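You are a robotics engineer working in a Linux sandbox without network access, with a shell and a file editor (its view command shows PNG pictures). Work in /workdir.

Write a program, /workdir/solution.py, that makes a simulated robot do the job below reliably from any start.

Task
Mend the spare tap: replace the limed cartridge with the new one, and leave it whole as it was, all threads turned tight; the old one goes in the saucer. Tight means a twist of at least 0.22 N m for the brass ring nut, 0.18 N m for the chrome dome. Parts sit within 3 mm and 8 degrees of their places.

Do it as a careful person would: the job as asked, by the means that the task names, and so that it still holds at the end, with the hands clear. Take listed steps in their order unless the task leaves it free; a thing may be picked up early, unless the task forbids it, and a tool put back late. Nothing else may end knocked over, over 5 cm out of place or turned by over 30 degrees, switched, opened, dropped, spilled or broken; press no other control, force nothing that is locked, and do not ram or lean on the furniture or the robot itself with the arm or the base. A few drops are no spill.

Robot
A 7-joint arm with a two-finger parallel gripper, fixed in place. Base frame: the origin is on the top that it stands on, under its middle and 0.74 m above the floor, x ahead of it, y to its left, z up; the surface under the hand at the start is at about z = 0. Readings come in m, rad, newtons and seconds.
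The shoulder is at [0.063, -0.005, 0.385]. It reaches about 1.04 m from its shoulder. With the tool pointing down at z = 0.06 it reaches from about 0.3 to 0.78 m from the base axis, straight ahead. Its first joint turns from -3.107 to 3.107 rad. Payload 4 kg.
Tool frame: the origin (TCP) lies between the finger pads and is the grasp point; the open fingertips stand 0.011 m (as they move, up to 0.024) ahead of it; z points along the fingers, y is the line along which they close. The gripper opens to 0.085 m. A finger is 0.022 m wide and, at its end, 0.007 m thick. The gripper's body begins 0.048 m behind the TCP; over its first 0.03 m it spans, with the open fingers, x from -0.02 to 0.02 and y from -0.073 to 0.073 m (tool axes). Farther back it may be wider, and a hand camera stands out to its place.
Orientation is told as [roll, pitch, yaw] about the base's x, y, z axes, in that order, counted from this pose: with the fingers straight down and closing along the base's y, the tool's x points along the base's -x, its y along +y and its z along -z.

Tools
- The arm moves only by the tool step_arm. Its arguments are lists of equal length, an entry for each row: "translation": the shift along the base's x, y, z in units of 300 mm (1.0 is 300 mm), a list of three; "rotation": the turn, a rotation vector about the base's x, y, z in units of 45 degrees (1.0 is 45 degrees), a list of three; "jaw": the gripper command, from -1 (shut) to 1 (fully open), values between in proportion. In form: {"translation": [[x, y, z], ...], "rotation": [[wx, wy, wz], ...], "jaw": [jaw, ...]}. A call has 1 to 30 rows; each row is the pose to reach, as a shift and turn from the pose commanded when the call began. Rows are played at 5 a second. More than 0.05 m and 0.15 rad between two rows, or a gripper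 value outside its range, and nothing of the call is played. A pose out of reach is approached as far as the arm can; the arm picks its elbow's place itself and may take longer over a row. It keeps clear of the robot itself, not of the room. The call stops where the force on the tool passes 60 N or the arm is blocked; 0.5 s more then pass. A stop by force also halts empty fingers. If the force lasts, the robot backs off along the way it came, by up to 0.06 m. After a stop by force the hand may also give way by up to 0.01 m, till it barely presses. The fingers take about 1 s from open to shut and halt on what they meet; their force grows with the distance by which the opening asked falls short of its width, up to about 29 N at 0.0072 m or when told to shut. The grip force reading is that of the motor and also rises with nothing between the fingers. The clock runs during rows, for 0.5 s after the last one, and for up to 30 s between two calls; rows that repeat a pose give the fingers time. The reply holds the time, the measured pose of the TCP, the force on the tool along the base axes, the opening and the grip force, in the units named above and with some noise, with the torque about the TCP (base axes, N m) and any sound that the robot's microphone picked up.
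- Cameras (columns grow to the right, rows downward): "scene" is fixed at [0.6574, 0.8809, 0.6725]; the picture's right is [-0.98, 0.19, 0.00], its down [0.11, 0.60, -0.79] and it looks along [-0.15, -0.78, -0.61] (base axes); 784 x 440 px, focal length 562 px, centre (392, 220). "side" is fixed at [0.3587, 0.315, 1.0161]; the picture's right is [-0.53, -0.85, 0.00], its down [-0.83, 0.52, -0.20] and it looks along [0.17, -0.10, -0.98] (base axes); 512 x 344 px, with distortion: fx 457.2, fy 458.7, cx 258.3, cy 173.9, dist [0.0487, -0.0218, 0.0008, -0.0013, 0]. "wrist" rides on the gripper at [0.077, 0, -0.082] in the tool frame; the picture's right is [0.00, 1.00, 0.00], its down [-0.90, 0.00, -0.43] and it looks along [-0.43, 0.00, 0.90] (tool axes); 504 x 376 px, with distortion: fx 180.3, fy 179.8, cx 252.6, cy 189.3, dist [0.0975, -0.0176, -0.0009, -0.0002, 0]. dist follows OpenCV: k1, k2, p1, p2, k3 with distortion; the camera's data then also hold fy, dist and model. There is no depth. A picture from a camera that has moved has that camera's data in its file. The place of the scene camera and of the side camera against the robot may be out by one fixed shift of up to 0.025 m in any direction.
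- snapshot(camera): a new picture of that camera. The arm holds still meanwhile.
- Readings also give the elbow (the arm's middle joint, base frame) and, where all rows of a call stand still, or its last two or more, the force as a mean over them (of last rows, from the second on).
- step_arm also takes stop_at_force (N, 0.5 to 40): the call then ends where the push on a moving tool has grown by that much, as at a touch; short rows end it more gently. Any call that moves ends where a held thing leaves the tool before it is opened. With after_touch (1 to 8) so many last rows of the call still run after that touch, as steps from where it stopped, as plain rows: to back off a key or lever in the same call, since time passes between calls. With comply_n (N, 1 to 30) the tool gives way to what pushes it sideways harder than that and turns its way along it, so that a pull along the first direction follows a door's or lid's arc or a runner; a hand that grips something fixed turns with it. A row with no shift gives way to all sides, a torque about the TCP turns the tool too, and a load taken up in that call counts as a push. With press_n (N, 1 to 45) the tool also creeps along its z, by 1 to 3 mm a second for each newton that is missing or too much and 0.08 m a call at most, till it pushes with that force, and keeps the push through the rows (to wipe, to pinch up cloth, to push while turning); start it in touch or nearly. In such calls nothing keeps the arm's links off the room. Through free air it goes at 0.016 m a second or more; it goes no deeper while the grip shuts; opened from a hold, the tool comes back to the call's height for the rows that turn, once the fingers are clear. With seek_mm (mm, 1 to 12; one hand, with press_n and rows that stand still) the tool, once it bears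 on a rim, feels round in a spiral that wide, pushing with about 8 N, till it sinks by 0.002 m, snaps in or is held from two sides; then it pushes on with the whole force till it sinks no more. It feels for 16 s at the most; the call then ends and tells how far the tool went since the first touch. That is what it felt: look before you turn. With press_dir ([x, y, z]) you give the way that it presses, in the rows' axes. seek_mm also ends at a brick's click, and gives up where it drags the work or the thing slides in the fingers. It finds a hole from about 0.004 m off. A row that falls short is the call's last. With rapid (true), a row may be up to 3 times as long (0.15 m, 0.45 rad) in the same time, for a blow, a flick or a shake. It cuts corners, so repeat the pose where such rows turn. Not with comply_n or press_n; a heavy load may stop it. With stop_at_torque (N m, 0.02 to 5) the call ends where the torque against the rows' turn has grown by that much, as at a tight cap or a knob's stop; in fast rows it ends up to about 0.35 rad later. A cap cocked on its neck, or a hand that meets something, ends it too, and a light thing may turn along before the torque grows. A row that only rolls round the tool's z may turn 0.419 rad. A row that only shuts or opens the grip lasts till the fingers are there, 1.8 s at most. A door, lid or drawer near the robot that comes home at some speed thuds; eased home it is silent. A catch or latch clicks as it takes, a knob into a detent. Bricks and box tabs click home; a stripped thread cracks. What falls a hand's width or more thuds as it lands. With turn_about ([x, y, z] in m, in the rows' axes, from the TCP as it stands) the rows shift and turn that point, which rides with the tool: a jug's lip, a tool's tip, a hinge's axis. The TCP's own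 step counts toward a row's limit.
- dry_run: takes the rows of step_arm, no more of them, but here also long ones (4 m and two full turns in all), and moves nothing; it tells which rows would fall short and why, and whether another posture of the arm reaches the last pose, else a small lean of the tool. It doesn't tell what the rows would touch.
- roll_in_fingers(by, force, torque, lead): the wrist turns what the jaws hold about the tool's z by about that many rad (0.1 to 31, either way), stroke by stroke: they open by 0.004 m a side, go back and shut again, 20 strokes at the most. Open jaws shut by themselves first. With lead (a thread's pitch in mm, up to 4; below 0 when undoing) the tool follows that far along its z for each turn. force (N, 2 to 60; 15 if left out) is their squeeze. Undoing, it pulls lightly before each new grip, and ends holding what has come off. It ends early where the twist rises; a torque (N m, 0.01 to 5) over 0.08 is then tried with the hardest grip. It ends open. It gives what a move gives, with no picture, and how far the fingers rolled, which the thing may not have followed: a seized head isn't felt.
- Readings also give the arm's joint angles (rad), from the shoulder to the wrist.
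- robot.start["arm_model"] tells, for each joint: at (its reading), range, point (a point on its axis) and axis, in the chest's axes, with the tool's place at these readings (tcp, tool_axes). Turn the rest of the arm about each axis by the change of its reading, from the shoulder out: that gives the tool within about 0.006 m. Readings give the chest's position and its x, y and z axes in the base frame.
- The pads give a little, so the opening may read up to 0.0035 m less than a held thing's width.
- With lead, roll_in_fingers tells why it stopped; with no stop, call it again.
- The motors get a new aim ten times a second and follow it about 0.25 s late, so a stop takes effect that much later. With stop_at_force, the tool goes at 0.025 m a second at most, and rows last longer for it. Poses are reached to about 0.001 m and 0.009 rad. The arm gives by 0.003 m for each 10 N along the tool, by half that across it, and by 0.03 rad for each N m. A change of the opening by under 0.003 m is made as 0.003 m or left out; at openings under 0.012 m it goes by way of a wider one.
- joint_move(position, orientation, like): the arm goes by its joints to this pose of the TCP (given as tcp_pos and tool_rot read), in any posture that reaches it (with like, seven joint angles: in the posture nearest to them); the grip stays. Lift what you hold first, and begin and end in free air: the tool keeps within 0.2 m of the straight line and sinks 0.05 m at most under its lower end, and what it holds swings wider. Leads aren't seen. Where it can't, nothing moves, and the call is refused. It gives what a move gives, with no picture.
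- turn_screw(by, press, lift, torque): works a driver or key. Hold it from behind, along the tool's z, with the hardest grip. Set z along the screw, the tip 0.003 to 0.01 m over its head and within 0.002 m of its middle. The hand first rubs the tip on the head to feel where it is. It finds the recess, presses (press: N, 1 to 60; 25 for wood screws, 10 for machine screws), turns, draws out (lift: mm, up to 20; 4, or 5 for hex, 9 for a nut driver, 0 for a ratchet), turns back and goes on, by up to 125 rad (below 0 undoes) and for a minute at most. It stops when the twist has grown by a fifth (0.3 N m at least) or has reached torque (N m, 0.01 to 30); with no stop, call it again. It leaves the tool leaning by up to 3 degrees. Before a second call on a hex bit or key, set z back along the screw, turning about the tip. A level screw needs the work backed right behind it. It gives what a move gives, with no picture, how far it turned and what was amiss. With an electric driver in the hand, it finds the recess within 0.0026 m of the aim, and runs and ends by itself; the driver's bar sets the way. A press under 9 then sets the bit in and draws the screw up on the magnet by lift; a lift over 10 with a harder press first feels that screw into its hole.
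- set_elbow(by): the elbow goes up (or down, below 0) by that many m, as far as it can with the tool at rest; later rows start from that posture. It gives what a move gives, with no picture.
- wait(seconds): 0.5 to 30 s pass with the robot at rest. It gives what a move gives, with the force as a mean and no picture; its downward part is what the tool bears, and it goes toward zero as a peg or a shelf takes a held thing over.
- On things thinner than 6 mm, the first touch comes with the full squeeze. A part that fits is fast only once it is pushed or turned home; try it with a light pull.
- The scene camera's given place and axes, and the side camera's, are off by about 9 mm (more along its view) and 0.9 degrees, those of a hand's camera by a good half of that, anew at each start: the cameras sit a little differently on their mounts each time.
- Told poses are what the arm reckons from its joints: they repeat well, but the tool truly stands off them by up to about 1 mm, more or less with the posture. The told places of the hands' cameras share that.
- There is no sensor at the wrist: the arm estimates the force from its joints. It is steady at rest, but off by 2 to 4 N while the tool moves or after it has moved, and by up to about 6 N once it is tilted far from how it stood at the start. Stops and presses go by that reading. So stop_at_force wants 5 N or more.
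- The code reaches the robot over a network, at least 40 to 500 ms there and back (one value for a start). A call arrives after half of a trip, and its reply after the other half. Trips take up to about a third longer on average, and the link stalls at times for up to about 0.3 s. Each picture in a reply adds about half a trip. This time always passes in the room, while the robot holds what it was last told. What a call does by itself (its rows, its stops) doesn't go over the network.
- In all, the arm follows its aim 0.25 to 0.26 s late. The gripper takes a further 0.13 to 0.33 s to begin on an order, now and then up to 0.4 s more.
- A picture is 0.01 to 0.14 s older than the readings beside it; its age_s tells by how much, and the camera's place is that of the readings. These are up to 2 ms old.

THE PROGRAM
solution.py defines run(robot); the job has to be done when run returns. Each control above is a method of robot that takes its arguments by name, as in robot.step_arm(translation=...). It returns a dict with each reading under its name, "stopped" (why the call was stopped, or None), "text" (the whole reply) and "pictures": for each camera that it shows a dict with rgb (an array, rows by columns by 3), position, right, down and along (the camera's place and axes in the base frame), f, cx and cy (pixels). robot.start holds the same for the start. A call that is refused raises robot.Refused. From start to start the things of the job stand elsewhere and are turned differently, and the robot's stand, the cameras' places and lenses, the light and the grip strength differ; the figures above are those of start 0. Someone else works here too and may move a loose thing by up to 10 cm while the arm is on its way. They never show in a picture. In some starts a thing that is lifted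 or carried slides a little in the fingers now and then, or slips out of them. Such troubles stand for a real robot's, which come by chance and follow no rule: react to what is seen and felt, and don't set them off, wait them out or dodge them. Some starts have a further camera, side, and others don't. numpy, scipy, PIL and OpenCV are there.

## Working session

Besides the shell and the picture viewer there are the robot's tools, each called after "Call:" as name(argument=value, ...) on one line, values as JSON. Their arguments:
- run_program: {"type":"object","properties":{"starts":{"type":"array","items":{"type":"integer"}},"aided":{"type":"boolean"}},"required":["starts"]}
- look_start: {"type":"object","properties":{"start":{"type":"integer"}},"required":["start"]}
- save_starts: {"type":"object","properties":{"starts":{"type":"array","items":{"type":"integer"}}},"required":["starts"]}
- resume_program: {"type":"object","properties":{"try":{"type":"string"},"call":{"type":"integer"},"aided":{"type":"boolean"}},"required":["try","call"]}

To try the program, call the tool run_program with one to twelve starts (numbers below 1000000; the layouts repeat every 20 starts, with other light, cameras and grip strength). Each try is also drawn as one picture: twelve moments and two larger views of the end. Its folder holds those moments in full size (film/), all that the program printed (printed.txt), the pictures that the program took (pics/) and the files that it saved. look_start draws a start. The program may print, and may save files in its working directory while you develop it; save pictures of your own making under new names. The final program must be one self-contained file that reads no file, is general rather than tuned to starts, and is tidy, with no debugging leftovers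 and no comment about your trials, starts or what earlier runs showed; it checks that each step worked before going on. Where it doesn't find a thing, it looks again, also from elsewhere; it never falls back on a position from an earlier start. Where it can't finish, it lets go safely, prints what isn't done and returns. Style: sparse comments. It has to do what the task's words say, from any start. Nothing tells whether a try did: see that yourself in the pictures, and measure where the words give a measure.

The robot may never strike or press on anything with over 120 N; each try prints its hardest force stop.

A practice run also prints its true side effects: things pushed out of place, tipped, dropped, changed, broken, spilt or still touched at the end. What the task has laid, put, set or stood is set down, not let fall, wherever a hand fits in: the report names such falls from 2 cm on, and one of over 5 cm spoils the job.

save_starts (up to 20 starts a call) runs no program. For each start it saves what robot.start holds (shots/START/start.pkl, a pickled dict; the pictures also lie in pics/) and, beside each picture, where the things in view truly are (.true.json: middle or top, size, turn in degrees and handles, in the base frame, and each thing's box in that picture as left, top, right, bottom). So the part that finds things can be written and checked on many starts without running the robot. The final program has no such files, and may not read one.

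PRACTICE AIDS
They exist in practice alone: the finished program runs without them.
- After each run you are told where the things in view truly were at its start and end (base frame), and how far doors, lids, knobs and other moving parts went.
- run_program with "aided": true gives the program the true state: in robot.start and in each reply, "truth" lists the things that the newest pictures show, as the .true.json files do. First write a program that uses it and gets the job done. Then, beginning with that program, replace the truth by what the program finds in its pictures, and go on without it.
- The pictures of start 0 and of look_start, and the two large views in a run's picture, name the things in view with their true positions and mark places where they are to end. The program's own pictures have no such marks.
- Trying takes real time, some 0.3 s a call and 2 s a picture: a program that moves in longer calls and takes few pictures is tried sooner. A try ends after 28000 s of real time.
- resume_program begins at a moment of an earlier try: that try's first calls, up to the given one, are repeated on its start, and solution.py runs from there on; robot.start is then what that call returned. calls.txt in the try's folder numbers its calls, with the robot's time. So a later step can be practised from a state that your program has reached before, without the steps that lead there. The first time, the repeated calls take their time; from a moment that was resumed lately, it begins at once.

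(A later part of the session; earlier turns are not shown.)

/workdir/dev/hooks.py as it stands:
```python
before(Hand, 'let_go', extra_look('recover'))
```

Call:
run_program(starts=[100,101,102,103,104,105,106,107,108,109,110,111], aided=true)

```text
start 100: the program ran to its end; ended at 921 s after 408 calls; force stops 0; side effects: none; picture: runs/037_start100/film.png
truly, at the start (base frame, m): spare tap body middle [0.511, 0.239, 0.067], turned -106.0 degrees; new cartridge middle [0.401, 0.024, 0.033], turned -150.0 degrees; chrome dome middle [0.498, 0.194, 0.137], turned -106.0 degrees; chrome lever middle [0.508, 0.229, 0.173], turned -106.0 degrees; scrap top [0.772, 0.332, 0.005], turned -108.0 degrees; spare tap leaflet middle [0.585, -0.141, 0.133], turned -146.0 degrees
truly, at the end (base frame, m): spare tap body middle [0.511, 0.239, 0.067], turned -106.0 degrees; new cartridge middle [0.498, 0.193, 0.139], turned -105.0 degrees; chrome dome middle [0.498, 0.193, 0.137], turned -112.0 degrees; chrome lever middle [0.508, 0.229, 0.173], turned -105.0 degrees; limed cartridge middle [0.774, 0.33, 0.038], turned -65.0 degrees; scrap top [0.772, 0.332, 0.005], turned -108.0 degrees; saucer middle [0.772, 0.332, 0.011], turned -108.0 degrees
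Done.
t 920.6 calls 408 pics 52

start 101: the program ran to its end; ended at 1098 s after 460 calls; force stops 0; side effects: none; picture: runs/037_start101/film.png
truly, at the start (base frame, m): spare tap body middle [0.468, -0.118, 0.067], turned 149.0 degrees; new cartridge middle [0.21, -0.195, 0.033], turned 170.0 degrees; chrome dome middle [0.428, -0.094, 0.137], turned 149.0 degrees; chrome lever middle [0.459, -0.113, 0.173], turned 149.0 degrees; scrap top [0.738, -0.199, 0.005], turned 170.0 degrees; spare tap leaflet middle [0.262, -0.4, 0.133], turned -175.0 degrees
truly, at the end (base frame, m): spare tap body middle [0.468, -0.118, 0.067], turned 149.0 degrees; new cartridge middle [0.427, -0.093, 0.139], turned 149.0 degrees; chrome dome middle [0.428, -0.094, 0.137], turned -139.0 degrees; chrome lever middle [0.459, -0.112, 0.173], turned 150.0 degrees; limed cartridge middle [0.735, -0.198, 0.038], turned 164.0 degrees; scrap top [0.738, -0.199, 0.005], turned 170.0 degrees; saucer middle [0.738, -0.199, 0.011], turned 170.0 degrees
Done.
t 1097.4 calls 460 pics 57

start 102: the program ran to its end; ended at 821 s after 401 calls; force stops 0; side effects: none; picture: runs/037_start102/film.png
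truly, at the start (base frame, m): spare tap body middle [0.61, 0.098, 0.067], turned -137.0 degrees; new cartridge middle [0.432, 0.038, 0.033], turned -129.0 degrees; chrome dome middle [0.576, 0.066, 0.137], turned -137.0 degrees; chrome lever middle [0.602, 0.091, 0.173], turned -137.0 degrees; scrap top [0.809, 0.334, 0.005], turned -114.0 degrees; spare tap leaflet middle [0.634, -0.165, 0.133], turned -134.0 degrees
truly, at the end (base frame, m): spare tap body middle [0.61, 0.098, 0.067], turned -137.0 degrees; new cartridge middle [0.576, 0.066, 0.139], turned -137.0 degrees; chrome dome middle [0.576, 0.066, 0.137], turned -111.0 degrees; chrome lever middle [0.603, 0.091, 0.173], turned -138.0 degrees; limed cartridge middle [0.812, 0.335, 0.038], turned -156.0 degrees; scrap top [0.809, 0.334, 0.005], turned -114.0 degrees; saucer middle [0.809, 0.334, 0.011], turned -114.0 degrees
Done.
t 820.7 calls 401 pics 52

start 103: the program ran to its end; ended at 967 s after 397 calls; force stops 0; side effects: none; picture: runs/037_start103/film.png
truly, at the start (base frame, m): spare tap body middle [0.554, 0.108, 0.067], turned -104.0 degrees; new cartridge middle [0.358, -0.034, 0.033], turned -140.0 degrees; chrome dome middle [0.543, 0.063, 0.137], turned -104.0 degrees; chrome lever middle [0.551, 0.098, 0.173], turned -104.0 degrees; scrap top [0.737, 0.27, 0.005], turned -133.0 degrees
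truly, at the end (base frame, m): spare tap body middle [0.554, 0.108, 0.067], turned -104.0 degrees; new cartridge middle [0.542, 0.061, 0.139], turned -104.0 degrees; chrome dome middle [0.543, 0.063, 0.137], turned -55.0 degrees; chrome lever middle [0.548, 0.099, 0.173], turned -98.0 degrees; limed cartridge middle [0.736, 0.268, 0.038], turned -69.0 degrees; scrap top [0.737, 0.27, 0.005], turned -133.0 degrees; saucer middle [0.737, 0.27, 0.011], turned -133.0 degrees
Done.
t 966.6 calls 397 pics 53

start 104: the program ran to its end; ended at 1003 s after 392 calls; force stops 0; side effects: none; picture: runs/037_start104/film.png
truly, at the start (base frame, m): spare tap body middle [0.526, 0.313, 0.067], turned -101.0 degrees; new cartridge middle [0.356, 0.178, 0.033], turned -155.0 degrees; chrome dome middle [0.517, 0.267, 0.137], turned -101.0 degrees; chrome lever middle [0.524, 0.303, 0.173], turned -101.0 degrees; scrap top [0.719, 0.452, 0.005], turned -137.0 degrees; spare tap leaflet middle [0.635, 0.051, 0.133], turned -132.0 degrees
truly, at the end (base frame, m): spare tap body middle [0.526, 0.313, 0.067], turned -101.0 degrees; new cartridge middle [0.517, 0.266, 0.139], turned -101.0 degrees; chrome dome middle [0.517, 0.267, 0.137], turned -75.0 degrees; chrome lever middle [0.524, 0.303, 0.173], turned -100.0 degrees; limed cartridge middle [0.72, 0.45, 0.038], turned -55.0 degrees; scrap top [0.719, 0.452, 0.005], turned -137.0 degrees; saucer middle [0.719, 0.452, 0.011], turned -137.0 degrees; spare tap leaflet middle [0.635, 0.051, 0.133], turned -132.0 degrees
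Done.
t 1002.7 calls 392 pics 52

start 105: the program ran to its end; ended at 895 s after 405 calls; force stops 0; side effects: none; picture: runs/037_start105/film.png
truly, at the start (base frame, m): spare tap body middle [0.051, 0.497, 0.067], turned -113.0 degrees; new cartridge middle [0.131, 0.251, 0.033], turned -73.0 degrees; chrome dome middle [0.032, 0.454, 0.137], turned -113.0 degrees; chrome lever middle [0.046, 0.488, 0.173], turned -113.0 degrees; scrap top [0.139, 0.793, 0.005], turned -55.0 degrees; spare tap leaflet middle [0.335, 0.27, 0.133], turned -93.0 degrees
truly, at the end (base frame, m): spare tap body middle [0.05, 0.497, 0.067], turned -113.0 degrees; new cartridge middle [0.032, 0.454, 0.139], turned -114.0 degrees; chrome dome middle [0.032, 0.454, 0.137], turned -45.0 degrees; chrome lever middle [0.046, 0.488, 0.173], turned -114.0 degrees; limed cartridge middle [0.14, 0.791, 0.038], turned -95.0 degrees; scrap top [0.139, 0.793, 0.005], turned -55.0 degrees; saucer middle [0.139, 0.793, 0.011], turned -55.0 degrees
Done.
t 895.1 calls 403 pics 52

start 106: the program ran to its end; ended at 1557 s after 567 calls; force stops 0; side effects: none; picture: runs/037_start106/film.png
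truly, at the start (base frame, m): spare tap body middle [0.539, 0.192, 0.067], turned -124.0 degrees; new cartridge middle [0.365, 0.114, 0.033], turned -148.0 degrees; chrome dome middle [0.513, 0.153, 0.137], turned -124.0 degrees; chrome lever middle [0.533, 0.183, 0.173], turned -124.0 degrees; scrap top [0.693, 0.41, 0.005], turned -141.0 degrees; spare tap leaflet middle [0.618, -0.041, 0.133], turned -134.0 degrees
truly, at the end (base frame, m): spare tap body middle [0.539, 0.192, 0.067], turned -124.0 degrees; new cartridge middle [0.512, 0.151, 0.139], turned -124.0 degrees; chrome dome middle [0.513, 0.153, 0.137], turned -68.0 degrees; chrome lever middle [0.533, 0.183, 0.173], turned -123.0 degrees; limed cartridge middle [0.691, 0.409, 0.038], turned -147.0 degrees; scrap top [0.693, 0.41, 0.005], turned -141.0 degrees; saucer middle [0.693, 0.41, 0.011], turned -141.0 degrees
take off the lever: the move was stopped (left the tool)
fit the new cartridge: the move was stopped (left the tool)
Done.
t 1557.0 calls 567 pics 87

start 107: the program ran to its end; ended at 1067 s after 443 calls; force stops 0; side effects: none; picture: runs/037_start107/film.png
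truly, at the start (base frame, m): spare tap body middle [0.494, 0.279, 0.067], turned -122.0 degrees; new cartridge middle [0.389, 0.064, 0.033], turned -137.0 degrees; chrome dome middle [0.47, 0.239, 0.137], turned -122.0 degrees; chrome lever middle [0.489, 0.27, 0.173], turned -122.0 degrees; scrap top [0.774, 0.367, 0.005], turned -159.0 degrees; spare tap leaflet middle [0.569, -0.067, 0.133], turned -129.0 degrees
truly, at the end (base frame, m): spare tap body middle [0.494, 0.278, 0.067], turned -122.0 degrees; new cartridge middle [0.469, 0.237, 0.139], turned -121.0 degrees; chrome dome middle [0.47, 0.239, 0.137], turned 17.0 degrees; chrome lever middle [0.489, 0.27, 0.173], turned -121.0 degrees; limed cartridge middle [0.772, 0.367, 0.038], turned -153.0 degrees; scrap top [0.774, 0.367, 0.005], turned -159.0 degrees; saucer middle [0.774, 0.367, 0.011], turned -159.0 degrees; spare tap leaflet middle [0.569, -0.067, 0.133], turned -129.0 degrees
take off the lever: the move was stopped (left the tool)
Done.
t 1067.4 calls 443 pics 62

start 108: the program ran to its end; ended at 2022 s after 774 calls; force stops 0; side effects: none; picture: runs/037_start108/film.png
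truly, at the start (base frame, m): spare tap body middle [0.536, 0.298, 0.067], turned -171.0 degrees; new cartridge middle [0.432, 0.084, 0.033], turned -134.0 degrees; chrome dome middle [0.49, 0.291, 0.137], turned -171.0 degrees; chrome lever middle [0.526, 0.296, 0.173], turned -171.0 degrees; scrap top [0.818, 0.402, 0.005], turned -160.0 degrees; spare tap leaflet middle [0.713, 0.024, 0.133], turned -126.0 degrees
truly, at the end (base frame, m): spare tap body middle [0.536, 0.298, 0.067], turned -171.0 degrees; new cartridge middle [0.489, 0.291, 0.139], turned -171.0 degrees; chrome dome middle [0.49, 0.291, 0.137], turned -93.0 degrees; chrome lever middle [0.526, 0.295, 0.173], turned -173.0 degrees; limed cartridge middle [0.819, 0.403, 0.038], turned -152.0 degrees; scrap top [0.818, 0.402, 0.005], turned -160.0 degrees; saucer middle [0.818, 0.402, 0.011], turned -160.0 degrees; spare tap leaflet middle [0.713, 0.024, 0.133], turned -126.0 degrees
fit the lever: the move was stopped (left the tool)
fit the lever: the move was stopped (left the tool)
fit the lever: the move was stopped (left the tool)
Done.
t 2022.0 calls 774 pics 112

start 109: the program ran to its end; ended at 834 s after 400 calls; force stops 0; side effects: none; picture: runs/037_start109/film.png
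truly, at the start (base frame, m): spare tap body middle [0.524, 0.342, 0.067], turned -157.0 degrees; new cartridge middle [0.393, 0.127, 0.033], turned -119.0 degrees; chrome dome middle [0.481, 0.324, 0.137], turned -157.0 degrees; chrome lever middle [0.515, 0.338, 0.173], turned -157.0 degrees; scrap top [0.748, 0.484, 0.005], turned -130.0 degrees; spare tap leaflet middle [0.583, -0.008, 0.133], turned -130.0 degrees
truly, at the end (base frame, m): spare tap body middle [0.524, 0.342, 0.067], turned -157.0 degrees; new cartridge middle [0.48, 0.324, 0.139], turned -157.0 degrees; chrome dome middle [0.481, 0.324, 0.137], turned -80.0 degrees; chrome lever middle [0.515, 0.337, 0.173], turned -158.0 degrees; limed cartridge middle [0.748, 0.484, 0.038], turned -145.0 degrees; scrap top [0.748, 0.484, 0.005], turned -130.0 degrees; saucer middle [0.748, 0.484, 0.011], turned -130.0 degrees
Done.
t 833.8 calls 400 pics 52

start 110: the program ran to its end; ended at 886 s after 432 calls; force stops 0; side effects: none; picture: runs/037_start110/film.png
truly, at the start (base frame, m): spare tap body middle [0.588, 0.194, 0.067], turned -139.0 degrees; new cartridge middle [0.432, 0.098, 0.033], turned -145.0 degrees; chrome dome middle [0.553, 0.164, 0.137], turned -139.0 degrees; chrome lever middle [0.58, 0.187, 0.173], turned -139.0 degrees; scrap top [0.815, 0.447, 0.005], turned -146.0 degrees; spare tap leaflet middle [0.724, -0.001, 0.133], turned -139.0 degrees
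truly, at the end (base frame, m): spare tap body middle [0.588, 0.194, 0.067], turned -139.0 degrees; new cartridge middle [0.551, 0.163, 0.139], turned -139.0 degrees; chrome dome middle [0.553, 0.164, 0.137], turned 166.0 degrees; chrome lever middle [0.581, 0.187, 0.173], turned -140.0 degrees; limed cartridge middle [0.816, 0.447, 0.038], turned -150.0 degrees; scrap top [0.815, 0.447, 0.005], turned -146.0 degrees; saucer middle [0.815, 0.447, 0.011], turned -146.0 degrees; spare tap leaflet middle [0.724, -0.001, 0.133], turned -139.0 degrees
Done.
t 886.3 calls 432 pics 52

start 111: the program ran to its end; ended at 1083 s after 437 calls; force stops 0; side effects: none; picture: runs/037_start111/film.png
truly, at the start (base frame, m): spare tap body middle [0.519, 0.233, 0.067], turned -123.0 degrees; new cartridge middle [0.357, 0.097, 0.033], turned -123.0 degrees; chrome dome middle [0.493, 0.194, 0.137], turned -123.0 degrees; chrome lever middle [0.513, 0.225, 0.173], turned -123.0 degrees; scrap top [0.721, 0.369, 0.005], turned -153.0 degrees; spare tap leaflet middle [0.597, -0.045, 0.133], turned -129.0 degrees
truly, at the end (base frame, m): spare tap body middle [0.519, 0.233, 0.067], turned -123.0 degrees; new cartridge middle [0.493, 0.193, 0.139], turned -123.0 degrees; chrome dome middle [0.493, 0.194, 0.137], turned -105.0 degrees; chrome lever middle [0.513, 0.225, 0.173], turned -122.0 degrees; limed cartridge middle [0.721, 0.368, 0.038], turned -151.0 degrees; scrap top [0.721, 0.369, 0.005], turned -153.0 degrees; saucer middle [0.721, 0.369, 0.011], turned -153.0 degrees; spare tap leaflet middle [0.597, -0.045, 0.133], turned -129.0 degrees
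take off the nut: the move was stopped (left the tool)
Done.
t 1083.1 calls 437 pics 58
```

```bash
cd /workdir; ls; ls dev dev/src; wc -l dev/src/*.py; cat dev/build.sh; ls -d */ | head -50
```

```text
__pycache__
dev
pics
runs
shots
solution.py
start0
dev:
aided1.py
brief.py
build.sh
debug.py
ed.py
events.py
examset.pkl
exp1.py
exp2.py
exp3.py
exp4.py
exp5.py
exp6.py
geo.py
hooks.py
hooks_drill.py
hooks_storm.py
hooks_tap.py
lib.py
lib0.py
lib1.py
mkset.py
mont.py
pics.py
scores.py
src
src_v1
src_v2
src_v3
src_v4
src_v5
src_v6
t1.py
t2.py
t3.py
t4.py
t4b.py
t4c.py
t4d.py
t5.py
t5set.py
t6.py
t6b.py
t7.py
t_change.py
t_hold.py
t_lever.py
t_rest.py
t_shapes.py

dev/src:
a_geo.py
b_shape.py
c_view.py
d_find.py
e_fit.py
f_arm.py
g_bench.py
h_eyes.py
i_hand.py
j_job.py
  102 dev/src/a_geo.py
  114 dev/src/b_shape.py
   58 dev/src/c_view.py
  106 dev/src/d_find.py
  155 dev/src/e_fit.py
  212 dev/src/f_arm.py
  102 dev/src/g_bench.py
  282 dev/src/h_eyes.py
  295 dev/src/i_hand.py
  204 dev/src/j_job.py
 1630 total
#!/bin/sh
cd /workdir
if [ "$1" = clean ]; then cat dev/src/*.py > solution.py; else cat dev/src/*.py dev/debug.py dev/hooks.py > solution.py; fi
python3 -m py_compile solution.py && wc -l solution.py
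__pycache__/
dev/
pics/
runs/
shots/
start0/
```

```bash
cd /workdir; cat dev/src/j_job.py
```

```text
ATTEMPTS, SEARCHES = 15, 4


class Job:
    def __init__(self, robot):
        self.arm = Arm(robot)
        self.lever, self.dome, self.nut, self.old, self.new = self.parts = make_parts()
        self.eyes = Eyes(self.arm, self.parts)
        self.hand = Hand(self.arm, self.eyes)
        self.laid_in_saucer = False

    @property
    def bench(self):
        return self.eyes.bench

    def survey(self):
        if not self.bench:
            self.eyes.survey()
        self.hand.fetch(self.new)
        self.eyes.find_saucer()

    def holds_fast(self):
        """Try the held part with a light pull."""
        arm = self.arm
        start = arm.tool.p
        arm.go(flat(arm.aim.p, start[2] + .004), step=.0015, rest=2)
        fast = arm.height - start[2] < .002
        if fast:
            arm.go(flat(arm.aim.p, start[2]))
        return fast

    def grip_afresh(self, z, wrist=None):
        """Let go of a part on the tap and take it again, at that height and with that turn of the wrist."""
        arm = self.arm
        arm.set_fingers(self.hand.width + .018)
        arm.go(flat(arm.aim.p, z))
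        if wrist is not None:
            arm.roll(wrist - arm.wrist)
        arm.centre_over(self.bench.tap.p)
        arm.set_fingers(0.)
        self.hand.check()

    def unscrew(self, part):
        arm = self.arm
        for stroke in range(8):
            if not self.holds_fast():
                return
            part.threaded = max(part.threaded, stroke * 5.2)
            self.grip_afresh(arm.height, -2.6)
            arm.go(flat(arm.aim.p, arm.height + .0015))
            arm.roll(5.2)
            self.hand.check()
            arm.go(flat(arm.aim.p, arm.height))
        raise Trouble(f'the {part.name} does not come off')

    def take(self, part, lean=0.):
        """Get a part into the hand, from the tap or from wherever it stands."""
        if part.in_tap:
            tap = self.eyes.find_tap()
            part.pose = Pose(tap.p + up(part.seat), tap.yaw)
        else:
            self.hand.fetch(part)
        tap, pose = self.bench.tap, part.pose
        if part.has_handle:
            twists = steps(.4, .2)
        else:
            twists = steps(PI, .2) if part.pitch else np.arange(4) * PI / 2
        twist = max(twists, key=lambda twist: (
            self.bench.ease(upright_grip(part, pose.yaw + twist, lean), part)
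            - .02 * abs(twist) * part.has_handle
            - .004 * abs(wrap(pose.yaw + twist - self.arm.heading))
            - .05 * (abs(wrap(tap.yaw + twist - azimuth(tap.p))) > 2.8 and not part.pitch)))
        try:
            self.hand.grasp(part, upright_grip(part, pose.yaw + twist, lean))
        except Trouble:
            if part.in_tap:
                part.in_tap, part.pose = False, None
            raise
        if part.in_tap and part.pitch:
            self.unscrew(part)
        self.hand.lift()

    def take_off(self, part):
        if part.in_tap:
            self.take(part)
            self.hand.park()
        self.hand.fetch(part)

    def discard(self, part):
        hand = self.hand
        if self.laid_in_saucer and self.eyes.saucer_is_filled():
            return
        self.laid_in_saucer = False
        self.take(part, reaching_lean(self.bench.saucer.p))
        self.eyes.find_saucer(hand.lean)
        saucer = self.bench.saucer.p
        if not hand.touch_down(saucer + up(.005), azimuth(saucer), hand.lean):
            raise Trouble('the cartridge met something over the saucer')
        hand.release()
        if not self.eyes.saucer_is_filled():
            raise Trouble('the cartridge is not in the saucer')
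        self.laid_in_saucer = True

    def insert(self, part):
        arm, hand, tap = self.arm, self.hand, self.bench.tap
        heading = tap.yaw + hand.twist
        if part.pitch:
            heading = max(steps(PI, .2), key=lambda one: self.bench.ease(Grip(tap(up(part.seat + part.grip)), one)))
        tries = [(np.zeros(3), 0.)] + [(.0018 * way(heading + k * PI / 2), 0.) for k in range(4)]
        tries += [(np.zeros(3), turn) for turn in (.07, -.07) if not part.pitch]
        for offset, turn in tries:
            z = hand.bring(tap.p + offset + up(part.seat), heading + turn, 0., .04)
            arm.lower(z - .005)
            if hand.see_foot() < part.seat + .007:
                part.in_tap = True
                return
            arm.rise(z + .04, slowly=.004)
        raise Trouble(f'the {part.name} does not go on')

    def tighten(self, part):
        arm, rolled = self.arm, 0.
        self.grip_afresh(part.seat + part.grip + .003)
        arm.lower(arm.height - .005)
        for _ in range(6):
            rolled += arm.roll_in_fingers(by=25, force=30, lead=part.pitch * 1000, torque=.3)
            if arm.reply['stopped'] and rolled > part.threaded - 1:
                break
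        else:
            raise Trouble(f'the {part.name} does not run down its thread')
        self.grip_afresh(part.seat + part.grip + .001, 1.)
        arm.go(turn=-.35, swing=.02, stop_at_torque=.5)
        if not self.holds_fast():
            raise Trouble(f'the {part.name} has not taken the thread')

    def press_home(self, part):
        arm = self.arm
        self.grip_afresh(part.seat + part.grip + .002)
        for _ in range(3):
            if 'snap' not in arm.heard:
                arm.go(flat(arm.aim.p, part.seat + part.grip - .014), stop_at_force=35)
            if 'snap' in arm.heard:
                arm.go(flat(arm.aim.p, part.seat + part.grip))
                return
            arm.go(flat(arm.aim.p, part.seat + part.grip + .006), step=.002)
        raise Trouble(f'the {part.name} does not snap on')

    def confirm_cartridge(self):
        new = self.new
        if not new.in_tap:
            self.put_on(new)
        if not self.eyes.shows_in_tap(new):
            new.in_tap, new.pose = False, None
            raise Trouble('the new cartridge is not in the tap')

    def put_on(self, part):
        if not part.in_tap:
            if not part.stands:
                self.hand.fetch(part)
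            self.eyes.find_tap()
            if part is self.nut:
                self.confirm_cartridge()
        self.take(part)
        self.arm.heard = ''
        self.insert(part)
        if part.pitch:
            self.tighten(part)
        if part is self.lever:
            self.press_home(part)
        self.hand.release()
        if part is self.lever and not self.eyes.lever_sits_right():
            raise Trouble('the lever does not sit as it did')

    def attempt(self, name, step, *arguments):
        for _ in range(ATTEMPTS):
            try:
                step(*arguments)
                return True
            except (Trouble, self.arm.robot.Refused) as trouble:
                print(f'{name}: {trouble}')
            for _ in range(3):
                with suppress(Trouble, self.arm.robot.Refused):
                    self.hand.let_go()
                    break
            if any(part.misses >= SEARCHES for part in self.parts):
                break
        return False

    def run(self):
        plan = [('find the things', self.survey)]
        plan += [(f'take off the {part.name}', self.take_off, part) for part in (self.lever, self.dome, self.nut)]
        plan += [('put the old cartridge in the saucer', self.discard, self.old)]
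        plan += [(f'fit the {part.name}', self.put_on, part) for part in (self.new, self.nut, self.dome, self.lever)]
        plan += [('see that the old cartridge is still in the saucer', self.discard, self.old)]
        while plan and self.attempt(*plan[0]):
            plan.pop(0)
        if plan:
            print('Not done:', '; '.join(name for name, *_ in plan))
        else:
            self.arm.rise(CLEAR)
            print('Done.')


def run(robot):
    Job(robot).run()
```

```bash
cd /workdir; cat dev/src/a_geo.py dev/src/b_shape.py dev/src/c_view.py dev/src/d_find.py
```

```text
"""Swap the cartridge of the spare tap: lever, dome and nut come off, and go back on tight."""
import itertools
from contextlib import suppress
from typing import NamedTuple

import cv2
import numpy as np
from scipy.optimize import least_squares
from scipy.spatial.transform import Rotation

PI = np.pi
SHOULDER = np.array([.063, 0., .385])
CAMERA_IN_TOOL = np.array([.077, 0., -.082])
CAMERA_AXES = Rotation.from_matrix([[0, -.903, -.43], [1, 0, 0], [0, -.43, .903]]).as_matrix()
HAND_ROW = 222
WRIST_TO_TCP, TCP_TO_TIPS, WRIST_RANGE, WIDE_OPEN = .31, .024, 3.2, .085
BODY_BALLS = np.array([[.077, 0, -.082, .035], [0, 0, -.07, .03], [0, 0, -.12, .045], [0, 0, -.2, .055], [0, 0, -.31, .08]])
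TRAVEL, CLEAR, LOOKOUT = .235, .33, .43
READING_AXES = np.diag([-1., 1., -1.])
POINTING_DOWN = np.diag([1., -1., -1.])


def up(z):
    return np.array([0., 0., z])


def way(angle):
    return np.stack([np.cos(angle), np.sin(angle), 0. * angle], -1)


def flat(p, z=0.):
    return np.array([p[0], p[1], z])


def wrap(angle):
    return (angle + PI) % (2 * PI) - PI


def norm(v):
    return np.linalg.norm(v, axis=-1)


def bearing(v):
    return np.arctan2(v[..., 1], v[..., 0])


def azimuth(p):
    return bearing(p - SHOULDER)


def turned(rotvec):
    return Rotation.from_rotvec(rotvec).as_matrix()


def yawed(angle):
    return turned(up(angle))


def attitude(heading, lean=0., bank=0.):
    """Tool axes with the camera towards heading; the fingers lean that way and bank to the left of it."""
    return Rotation.from_euler('ZXY', [heading, bank, -lean]).as_matrix() @ POINTING_DOWN


def best(found):
    return max(found, key=lambda one: one[0])


def ranked(found):
    return sorted(found, key=lambda one: -one[0])


def lattice(*axes):
    return np.stack(np.meshgrid(*axes, indexing='ij'), -1).reshape(-1, len(axes))


def steps(half, step):
    n = int(round(half / step))
    return np.arange(-n, n + 1) * step


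class Pose:
    """Place of a thing's foot and its axes; x points the way of the spout when it is built in."""

    def __init__(self, p, axes=0.):
        self.p = np.array(p, float)
        self.axes = yawed(axes) if np.ndim(axes) == 0 else axes

    def __call__(self, points):
        return np.asarray(points) @ self.axes.T + self.p

    def local(self, points):
        return (np.asarray(points) - self.p) @ self.axes

    @property
    def yaw(self):
        return bearing(self.axes[:, 0])

    @property
    def tilt(self):
        return np.arccos(np.clip(self.axes[2, 2], -1, 1))


class Lathe:
    """A turned solid, from its section: (radius, height) in mm and whether that corner shows as a line."""

    def __init__(self, *corners):
        section = np.array(corners)[:, :2] / 1000
        ahead = np.roll(section, -1, 0) - section
        normals = np.stack([ahead[:, 1], -ahead[:, 0]], 1) / norm(ahead)[:, None]
        angles = np.arange(48) * PI / 24

        def spin(pair, offset=0.):
            return pair[0] * way(angles + offset) + up(pair[1])

        rows = []
        for i, corner in enumerate(section):
            if corner[0] > 0:
                rows.append((spin(corner), way(angles + PI / 2), spin(normals[i - 1]), spin(normals[i]), corners[i][2]))
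            count = int(np.ceil(norm(ahead[i]) / .003)) if normals[i, 0] > .3 else 0
            for k in range(count):
                rows.append((spin(corner + ahead[i] * (k + .5) / count), spin(ahead[i] / norm(ahead[i])),
                             spin(normals[i], -PI / 48), spin(normals[i], PI / 48), 0))
        self.edges = [np.concatenate([np.broadcast_to(row[k], (48, 3)) for row in rows]) for k in range(5)]
        mask = cv2.fillPoly(np.zeros((900, 400), np.uint8), [np.round(section * 4000).astype(np.int32)], 1)
        self.mask = cv2.erode(mask, np.ones((5, 5), np.uint8)) > 0

    def holds(self, points):
        row = np.clip(points[..., 2] * 4000, 0, 899).astype(int)
        column = np.clip(norm(points[..., :2]) * 4000, 0, 399).astype(int)
        return self.mask[row, column] & (points[..., 2] > .0005)


class Bar:
    """A box, from its middle and half sizes in mm; its x end is raised by the angle rise."""

    def __init__(self, middle, half, rise=0., pitch=.003):
        self.pose = Pose(np.array(middle) / 1000, turned([0., -rise, 0.]))
        self.half = np.array(half) / 1000
        rows = []
        for i, a, b in itertools.product(range(3), (-1, 1), (-1, 1)):
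            along, first, second = (self.pose.axes[:, (i + k) % 3] for k in range(3))
            middle = self.pose.p + a * first * self.half[(i + 1) % 3] + b * second * self.half[(i + 2) % 3]
            count = max(1, int(2 * self.half[i] / pitch))
            for k in range(count):
                point = middle + along * self.half[i] * ((2 * k + 1) / count - 1)
                rows.append((point, along, a * first, b * second, np.ones(3)))
        self.edges = list(np.array(rows).transpose(1, 0, 2))

    def holds(self, points):
        return (abs(self.pose.local(points)) < self.half - .0005).all(-1)


class Shape:
    def __init__(self, *solids):
        self.solids = solids
        self.points, self.tangents, self.left, self.right, sharp = (
            np.concatenate([solid.edges[k] for solid in solids]) for k in range(5))
        self.sharp = sharp[:, 0] > 0
        self.middle = up(self.points[:, 2].max() / 2)

    def lowest(self, pose):
        return pose(self.points)[:, 2].min()

    def resting(self, p, axes):
        """The pose with these axes in which the shape has its middle over p and rests at p's height."""
        return Pose(p - flat(axes @ self.middle, self.lowest(Pose(np.zeros(3), axes))), axes)

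    def outline(self, eye):
        """Points and directions of the edges that show from the place eye (in the shape's frame)."""
        sight = eye - self.points
        sight /= norm(sight)[:, None]
        left, right = (sight * self.left).sum(1) > 0, (sight * self.right).sum(1) > 0
        shown = np.flatnonzero((left != right) | (self.sharp & left))
        path = self.points[shown, None] + sight[shown, None] * np.arange(0, .06, .001)[:, None]
        shown = shown[~np.any([solid.holds(path).any(1) for solid in self.solids], 0)]
        return self.points[shown], self.tangents[shown]


class Part:
    """Heights count from the foot: waist is that of its widest round, grip that of the TCP when it is built in.

    seat is the height of the foot in the tap, width the opening at the grip, and rests are the ways it can lie.
    """

    def __init__(self, name, shape, rests, radius, height, waist, seat, grip, width, pitch=0.):
        self.name, self.shape, self.rests = name, shape, [np.eye(3)] + rests
        self.radius, self.height, self.waist = radius, height, waist
        self.seat, self.grip, self.width, self.pitch = seat, grip, width, pitch
        self.has_handle, self.is_cartridge, self.is_new = name == 'lever', 'cartridge' in name, 'new' in name
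        self.in_tap, self.stands = not self.is_new, self.is_new
        self.pose, self.misses, self.threaded = None, 0, 0.


LEVER_SEAT, MARK_HEIGHT = .157, .025


def make_parts():
    lever = Shape(Lathe((0, 0, 0), (20.5, 0, 1), (20.5, 22, 1), (0, 25, 0)), Bar((54.5, 0, 23), (37.5, 7.5, 3), .13))
    dome = Shape(Lathe((24.5, 0, 1), (26.5, 0, 1), (26.5, 24, 0), (26, 30, 1), (14.8, 37.75, 1), (14.8, 37, 0),
                       (24.5, 27, 0)))
    nut = Shape(Lathe((21, 0, 1), (23.25, 0, 1), (23, 19.5, 1), (13, 19.5, 1), (13, 17, 0), (21, 17, 0)))
    body = Lathe((0, 0, 0), (17, 0, 1), (17, 34.75, 1), (12.25, 34.75, 0), (12.25, 49.75, 1), (0, 49.75, 0))
    cartridge = Shape(body, Bar((0, 0, 57.75), (4.4, 4.4, 8)), Bar((-18.5, 0, 21), (2, 2.5, 9)))
    lying, upturned = turned([0, PI / 2, 0]), turned([0, PI, 0])
    lever_rests = [turned([0, PI + .07, 0])] + [turned([0, .14, 0]) @ turned([side, 0, 0]) for side in (PI / 2, -PI / 2)]
    return (Part('lever', lever, lever_rests, .021, .025, .012, LEVER_SEAT, .024, .042),
            Part('dome', dome, [lying, upturned], .0265, .038, .015, .118, .027, .053, .0015),
            Part('nut', nut, [lying, upturned], .024, .0195, .01, .124, .0235, .0475, .0015),
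            Part('old cartridge', cartridge, [lying], .0175, .066, .02, .106, .074, .009),
            Part('new cartridge', cartridge, [lying], .0175, .066, .02, .106, .074, .009))


BOARD = Shape(Bar((0, 0, 46.5), (95, 65, 1), pitch=.005))
SAUCER = Shape(Lathe((0, 0, 0), (40, 0, 0), (61, 22, 1), (40, 5, 0), (0, 5, 0)))


class View:
    """One picture with its camera model; colours count only in the first rows, above the fingers."""

    def __init__(self, picture, shift=np.zeros(3), mount=np.zeros(6), rows=HAND_ROW):
        self.rgb = picture['rgb'].astype(np.float32)
        self.log = np.log(self.rgb + 12)
        self.log[rows:] = np.nan
        self.told = Pose(np.array(picture['position']) - shift, Rotation.from_matrix(
            np.array([picture['right'], picture['down'], picture['along']], float).T).as_matrix())
        self.focal = np.array([picture['f'], picture.get('fy') or picture['f']])
        self.centre = np.array([picture['cx'], picture['cy']]) - .5
        self.dist = np.zeros(5) if picture.get('dist') is None else np.array(picture['dist'])
        self.tensor = None
        self.remount(mount)

    def remount(self, mount):
        self.camera = Pose(self.told(mount[:3]), self.told.axes @ turned(mount[3:6]))

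    def tool(self):
        axes = self.told.axes @ CAMERA_AXES.T
        return Pose(self.told.p - axes @ CAMERA_IN_TOOL, axes)

    def pixel(self, points):
        q = self.camera.local(points)
        depth = np.maximum(q[..., 2], 1e-6)
        x, y = q[..., 0] / depth, q[..., 1] / depth
        k1, k2, p1, p2, k3 = self.dist
        r = np.minimum(x * x + y * y, 3.5)
        gain = 1 + r * (k1 + r * (k2 + r * k3))
        bent = [x * gain + 2 * p1 * x * y + p2 * (r + 2 * x * x), y * gain + p1 * (r + 2 * y * y) + 2 * p2 * x * y]
        return np.clip(np.stack(bent, -1) * self.focal + self.centre, -9000, 9000)

    @staticmethod
    def sample(image, pixels, outside=0.):
        return cv2.remap(image, pixels.astype(np.float32), None, cv2.INTER_LINEAR, borderValue=(outside,) * 4)

    def plan(self, middle, half, step):
        """Log colours on a level square about middle (rows along x), NaN where nothing shows."""
        offsets = steps(half, step)
        points = middle + lattice(offsets, offsets, [0.]).reshape(len(offsets), -1, 3)
        return self.sample(self.log, self.pixel(points), np.nan), points

    def contrast(self, points, tangents):
        """How well the picture shows an edge at each point, running the way of its tangent."""
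        if self.tensor is None:
            fine = cv2.GaussianBlur(cv2.resize(self.rgb, None, fx=2, fy=2, interpolation=cv2.INTER_CUBIC), (0, 0), 1.4)
            level = cv2.GaussianBlur(fine.mean(2), (0, 0), 12)[..., None] + 15
            gx, gy = (cv2.Sobel(fine, -1, *order, scale=.25) / level for order in ((1, 0), (0, 1)))
            self.tensor = np.stack([(gx * gx).mean(2), (gx * gy).mean(2), (gy * gy).mean(2)], -1)
        pixels = self.pixel(points)
        run = self.pixel(points + .001 * tangents) - pixels
        x, y = np.moveaxis(run / (norm(run)[..., None] + 1e-9), -1, 0)
        xx, xy, yy = np.moveaxis(self.sample(self.tensor, 2 * pixels + .5), -1, 0)
        along = np.clip(x * x * xx + 2 * x * y * xy + y * y * yy, 0, None)
        across = np.clip(xx + yy - along, 0, None)
        return np.log1p(np.clip(np.sqrt(across) - np.sqrt(along), 0, None) / .04)


BOARD_END, BOARD_SIDE, BOARD_TOP, BOARD_AHEAD = .095, .065, .0475, .02


def redness(log):
    return log[..., 0] - 2 * log[..., 1] + log[..., 2]


def blueness(log):
    return log[..., 2] - log[..., 0]


def warmth(log):
    return log[..., 0] - log[..., 2]


def mean_over(field, kernel, least=.6):
    """Mean of a field under a sliding mask; NaN where too little of it was seen."""
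    seen = np.isfinite(field)
    kernel = kernel.astype(np.float32) / kernel.sum()
    total, share = (cv2.filter2D(image.astype(np.float32), -1, kernel, borderType=cv2.BORDER_CONSTANT)
                    for image in (np.where(seen, field, 0), seen))
    return np.where(share > least, total / np.maximum(share, 1e-3), np.nan)


def mask_grid(half, step):
    return np.meshgrid(steps(half, step), steps(half, step), indexing='ij')


def peaks(score, points, spacing, count):
    score = np.nan_to_num(score, nan=-9.)
    found = []
    for _ in range(count):
        index = np.unravel_index(score.argmax(), score.shape)
        found.append((float(score[index]), points[index]))
        score = np.where(norm(points - points[index]) < spacing, -9., score)
    return found


def spot_score(field, inner, outer, step):
    """How far a disc stands out from the ring round it, counted on its two weakest sides."""
    x, y = mask_grid(1.5 * outer, step)
    radius, sector = np.hypot(x, y), np.floor(np.arctan2(y, x) * 3 / PI) % 6
    ring = [mean_over(field, (radius > outer) & (radius < 1.5 * outer) & (sector == k)) for k in range(6)]
    ring = np.sort(np.nan_to_num(ring, nan=9.), 0)
    return mean_over(field, radius <= inner) - ring[4]


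def in_reach(points):
    return abs(norm((points - SHOULDER)[..., :2]) - .58) < .42


def find_saucer(view, middle, half):
    log, points = view.plan(flat(middle, .014), half, .005)
    score = spot_score(redness(log), .05, .068, .005)
    return peaks(np.where(in_reach(points), score, np.nan), points, .1, 1)[0]


def find_blue(view, middle, half):
    log, points = view.plan(flat(middle, .025), half, .004)
    blue = blueness(log)
    score = spot_score(blue, .012, .04, .004)
    score = np.minimum(score, 2 * mean_over(blue, np.hypot(*mask_grid(.012, .004)) <= .012))
    return peaks(np.where(in_reach(points), score, np.nan), points, .05, 1)[0]


def oddness(log, step):
    """How far the colours in each spot of a plan stand out from those round about."""
    seen = np.isfinite(log).all(-1)
    log = np.nan_to_num(log - np.median(log[seen], 0))
    log -= cv2.medianBlur(np.clip(128 + 64 * log, 0, 255).astype(np.uint8), 31) / 64 - 2
    odd = np.minimum(abs(log).mean(-1) + abs(warmth(log)), .8)
    return mean_over(np.where(seen, odd, np.nan), np.hypot(*mask_grid(.02, step)) <= .02)


def find_board(view, middle, half, count):
    """Dark oblongs of the board's size on wood, as (score, middle)."""
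    step = .005
    log, points = view.plan(flat(middle, BOARD_TOP), half, step)
    light, warm = log[..., 0] * .5 + log[..., 1] * .5, warmth(log)
    x, y = mask_grid(.14, step)
    scores = []
    for yaw in np.arange(24) * PI / 24:
        u, v = x * np.cos(yaw) + y * np.sin(yaw), y * np.cos(yaw) - x * np.sin(yaw)
        sides = []
        for beyond, span in ((u - BOARD_END, abs(v) < BOARD_SIDE), (-u - BOARD_END, abs(v) < BOARD_SIDE),
                             (v - BOARD_SIDE, abs(u) < BOARD_END), (-v - BOARD_SIDE, abs(u) < BOARD_END)):
            outside, inside = span & (abs(beyond - .011) < .009), span & (abs(beyond + .011) < .009)
            sides.append(np.minimum(mean_over(light, outside) - mean_over(light, inside), .5)
                         + np.minimum(mean_over(warm, outside) - mean_over(warm, inside), .4))
        scores.append(np.min(sides, 0) / 2 + np.mean(sides, 0) / 2)
    scores = np.where(in_reach(points), np.nan_to_num(scores, nan=-9.).max(0), np.nan)
    return [(score, flat(centre)) for score, centre in peaks(scores, points, .08, count)]


def board_sides(view, board):
    """For each side of the board, how much lighter and warmer it is just outside than just inside."""
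    sides = []
    for k, (out, half) in enumerate([(BOARD_END, BOARD_SIDE), (BOARD_SIDE, BOARD_END)] * 2):
        normal, along = way(board.yaw + k * PI / 2), way(board.yaw + (k + 1) * PI / 2)
        points = board.p + up(BOARD_TOP) + out * normal + np.outer(np.linspace(-half, half, 30), along)
        outside, inside = view.sample(view.log, view.pixel([points + .004 * normal, points - .004 * normal]), np.nan)
        step = np.nan_to_num(outside - inside)
        sides.append(np.mean(step[:, :2].mean(1).clip(-.3, .3) + warmth(step).clip(-.2, .2)))
    return np.array(sides)
```

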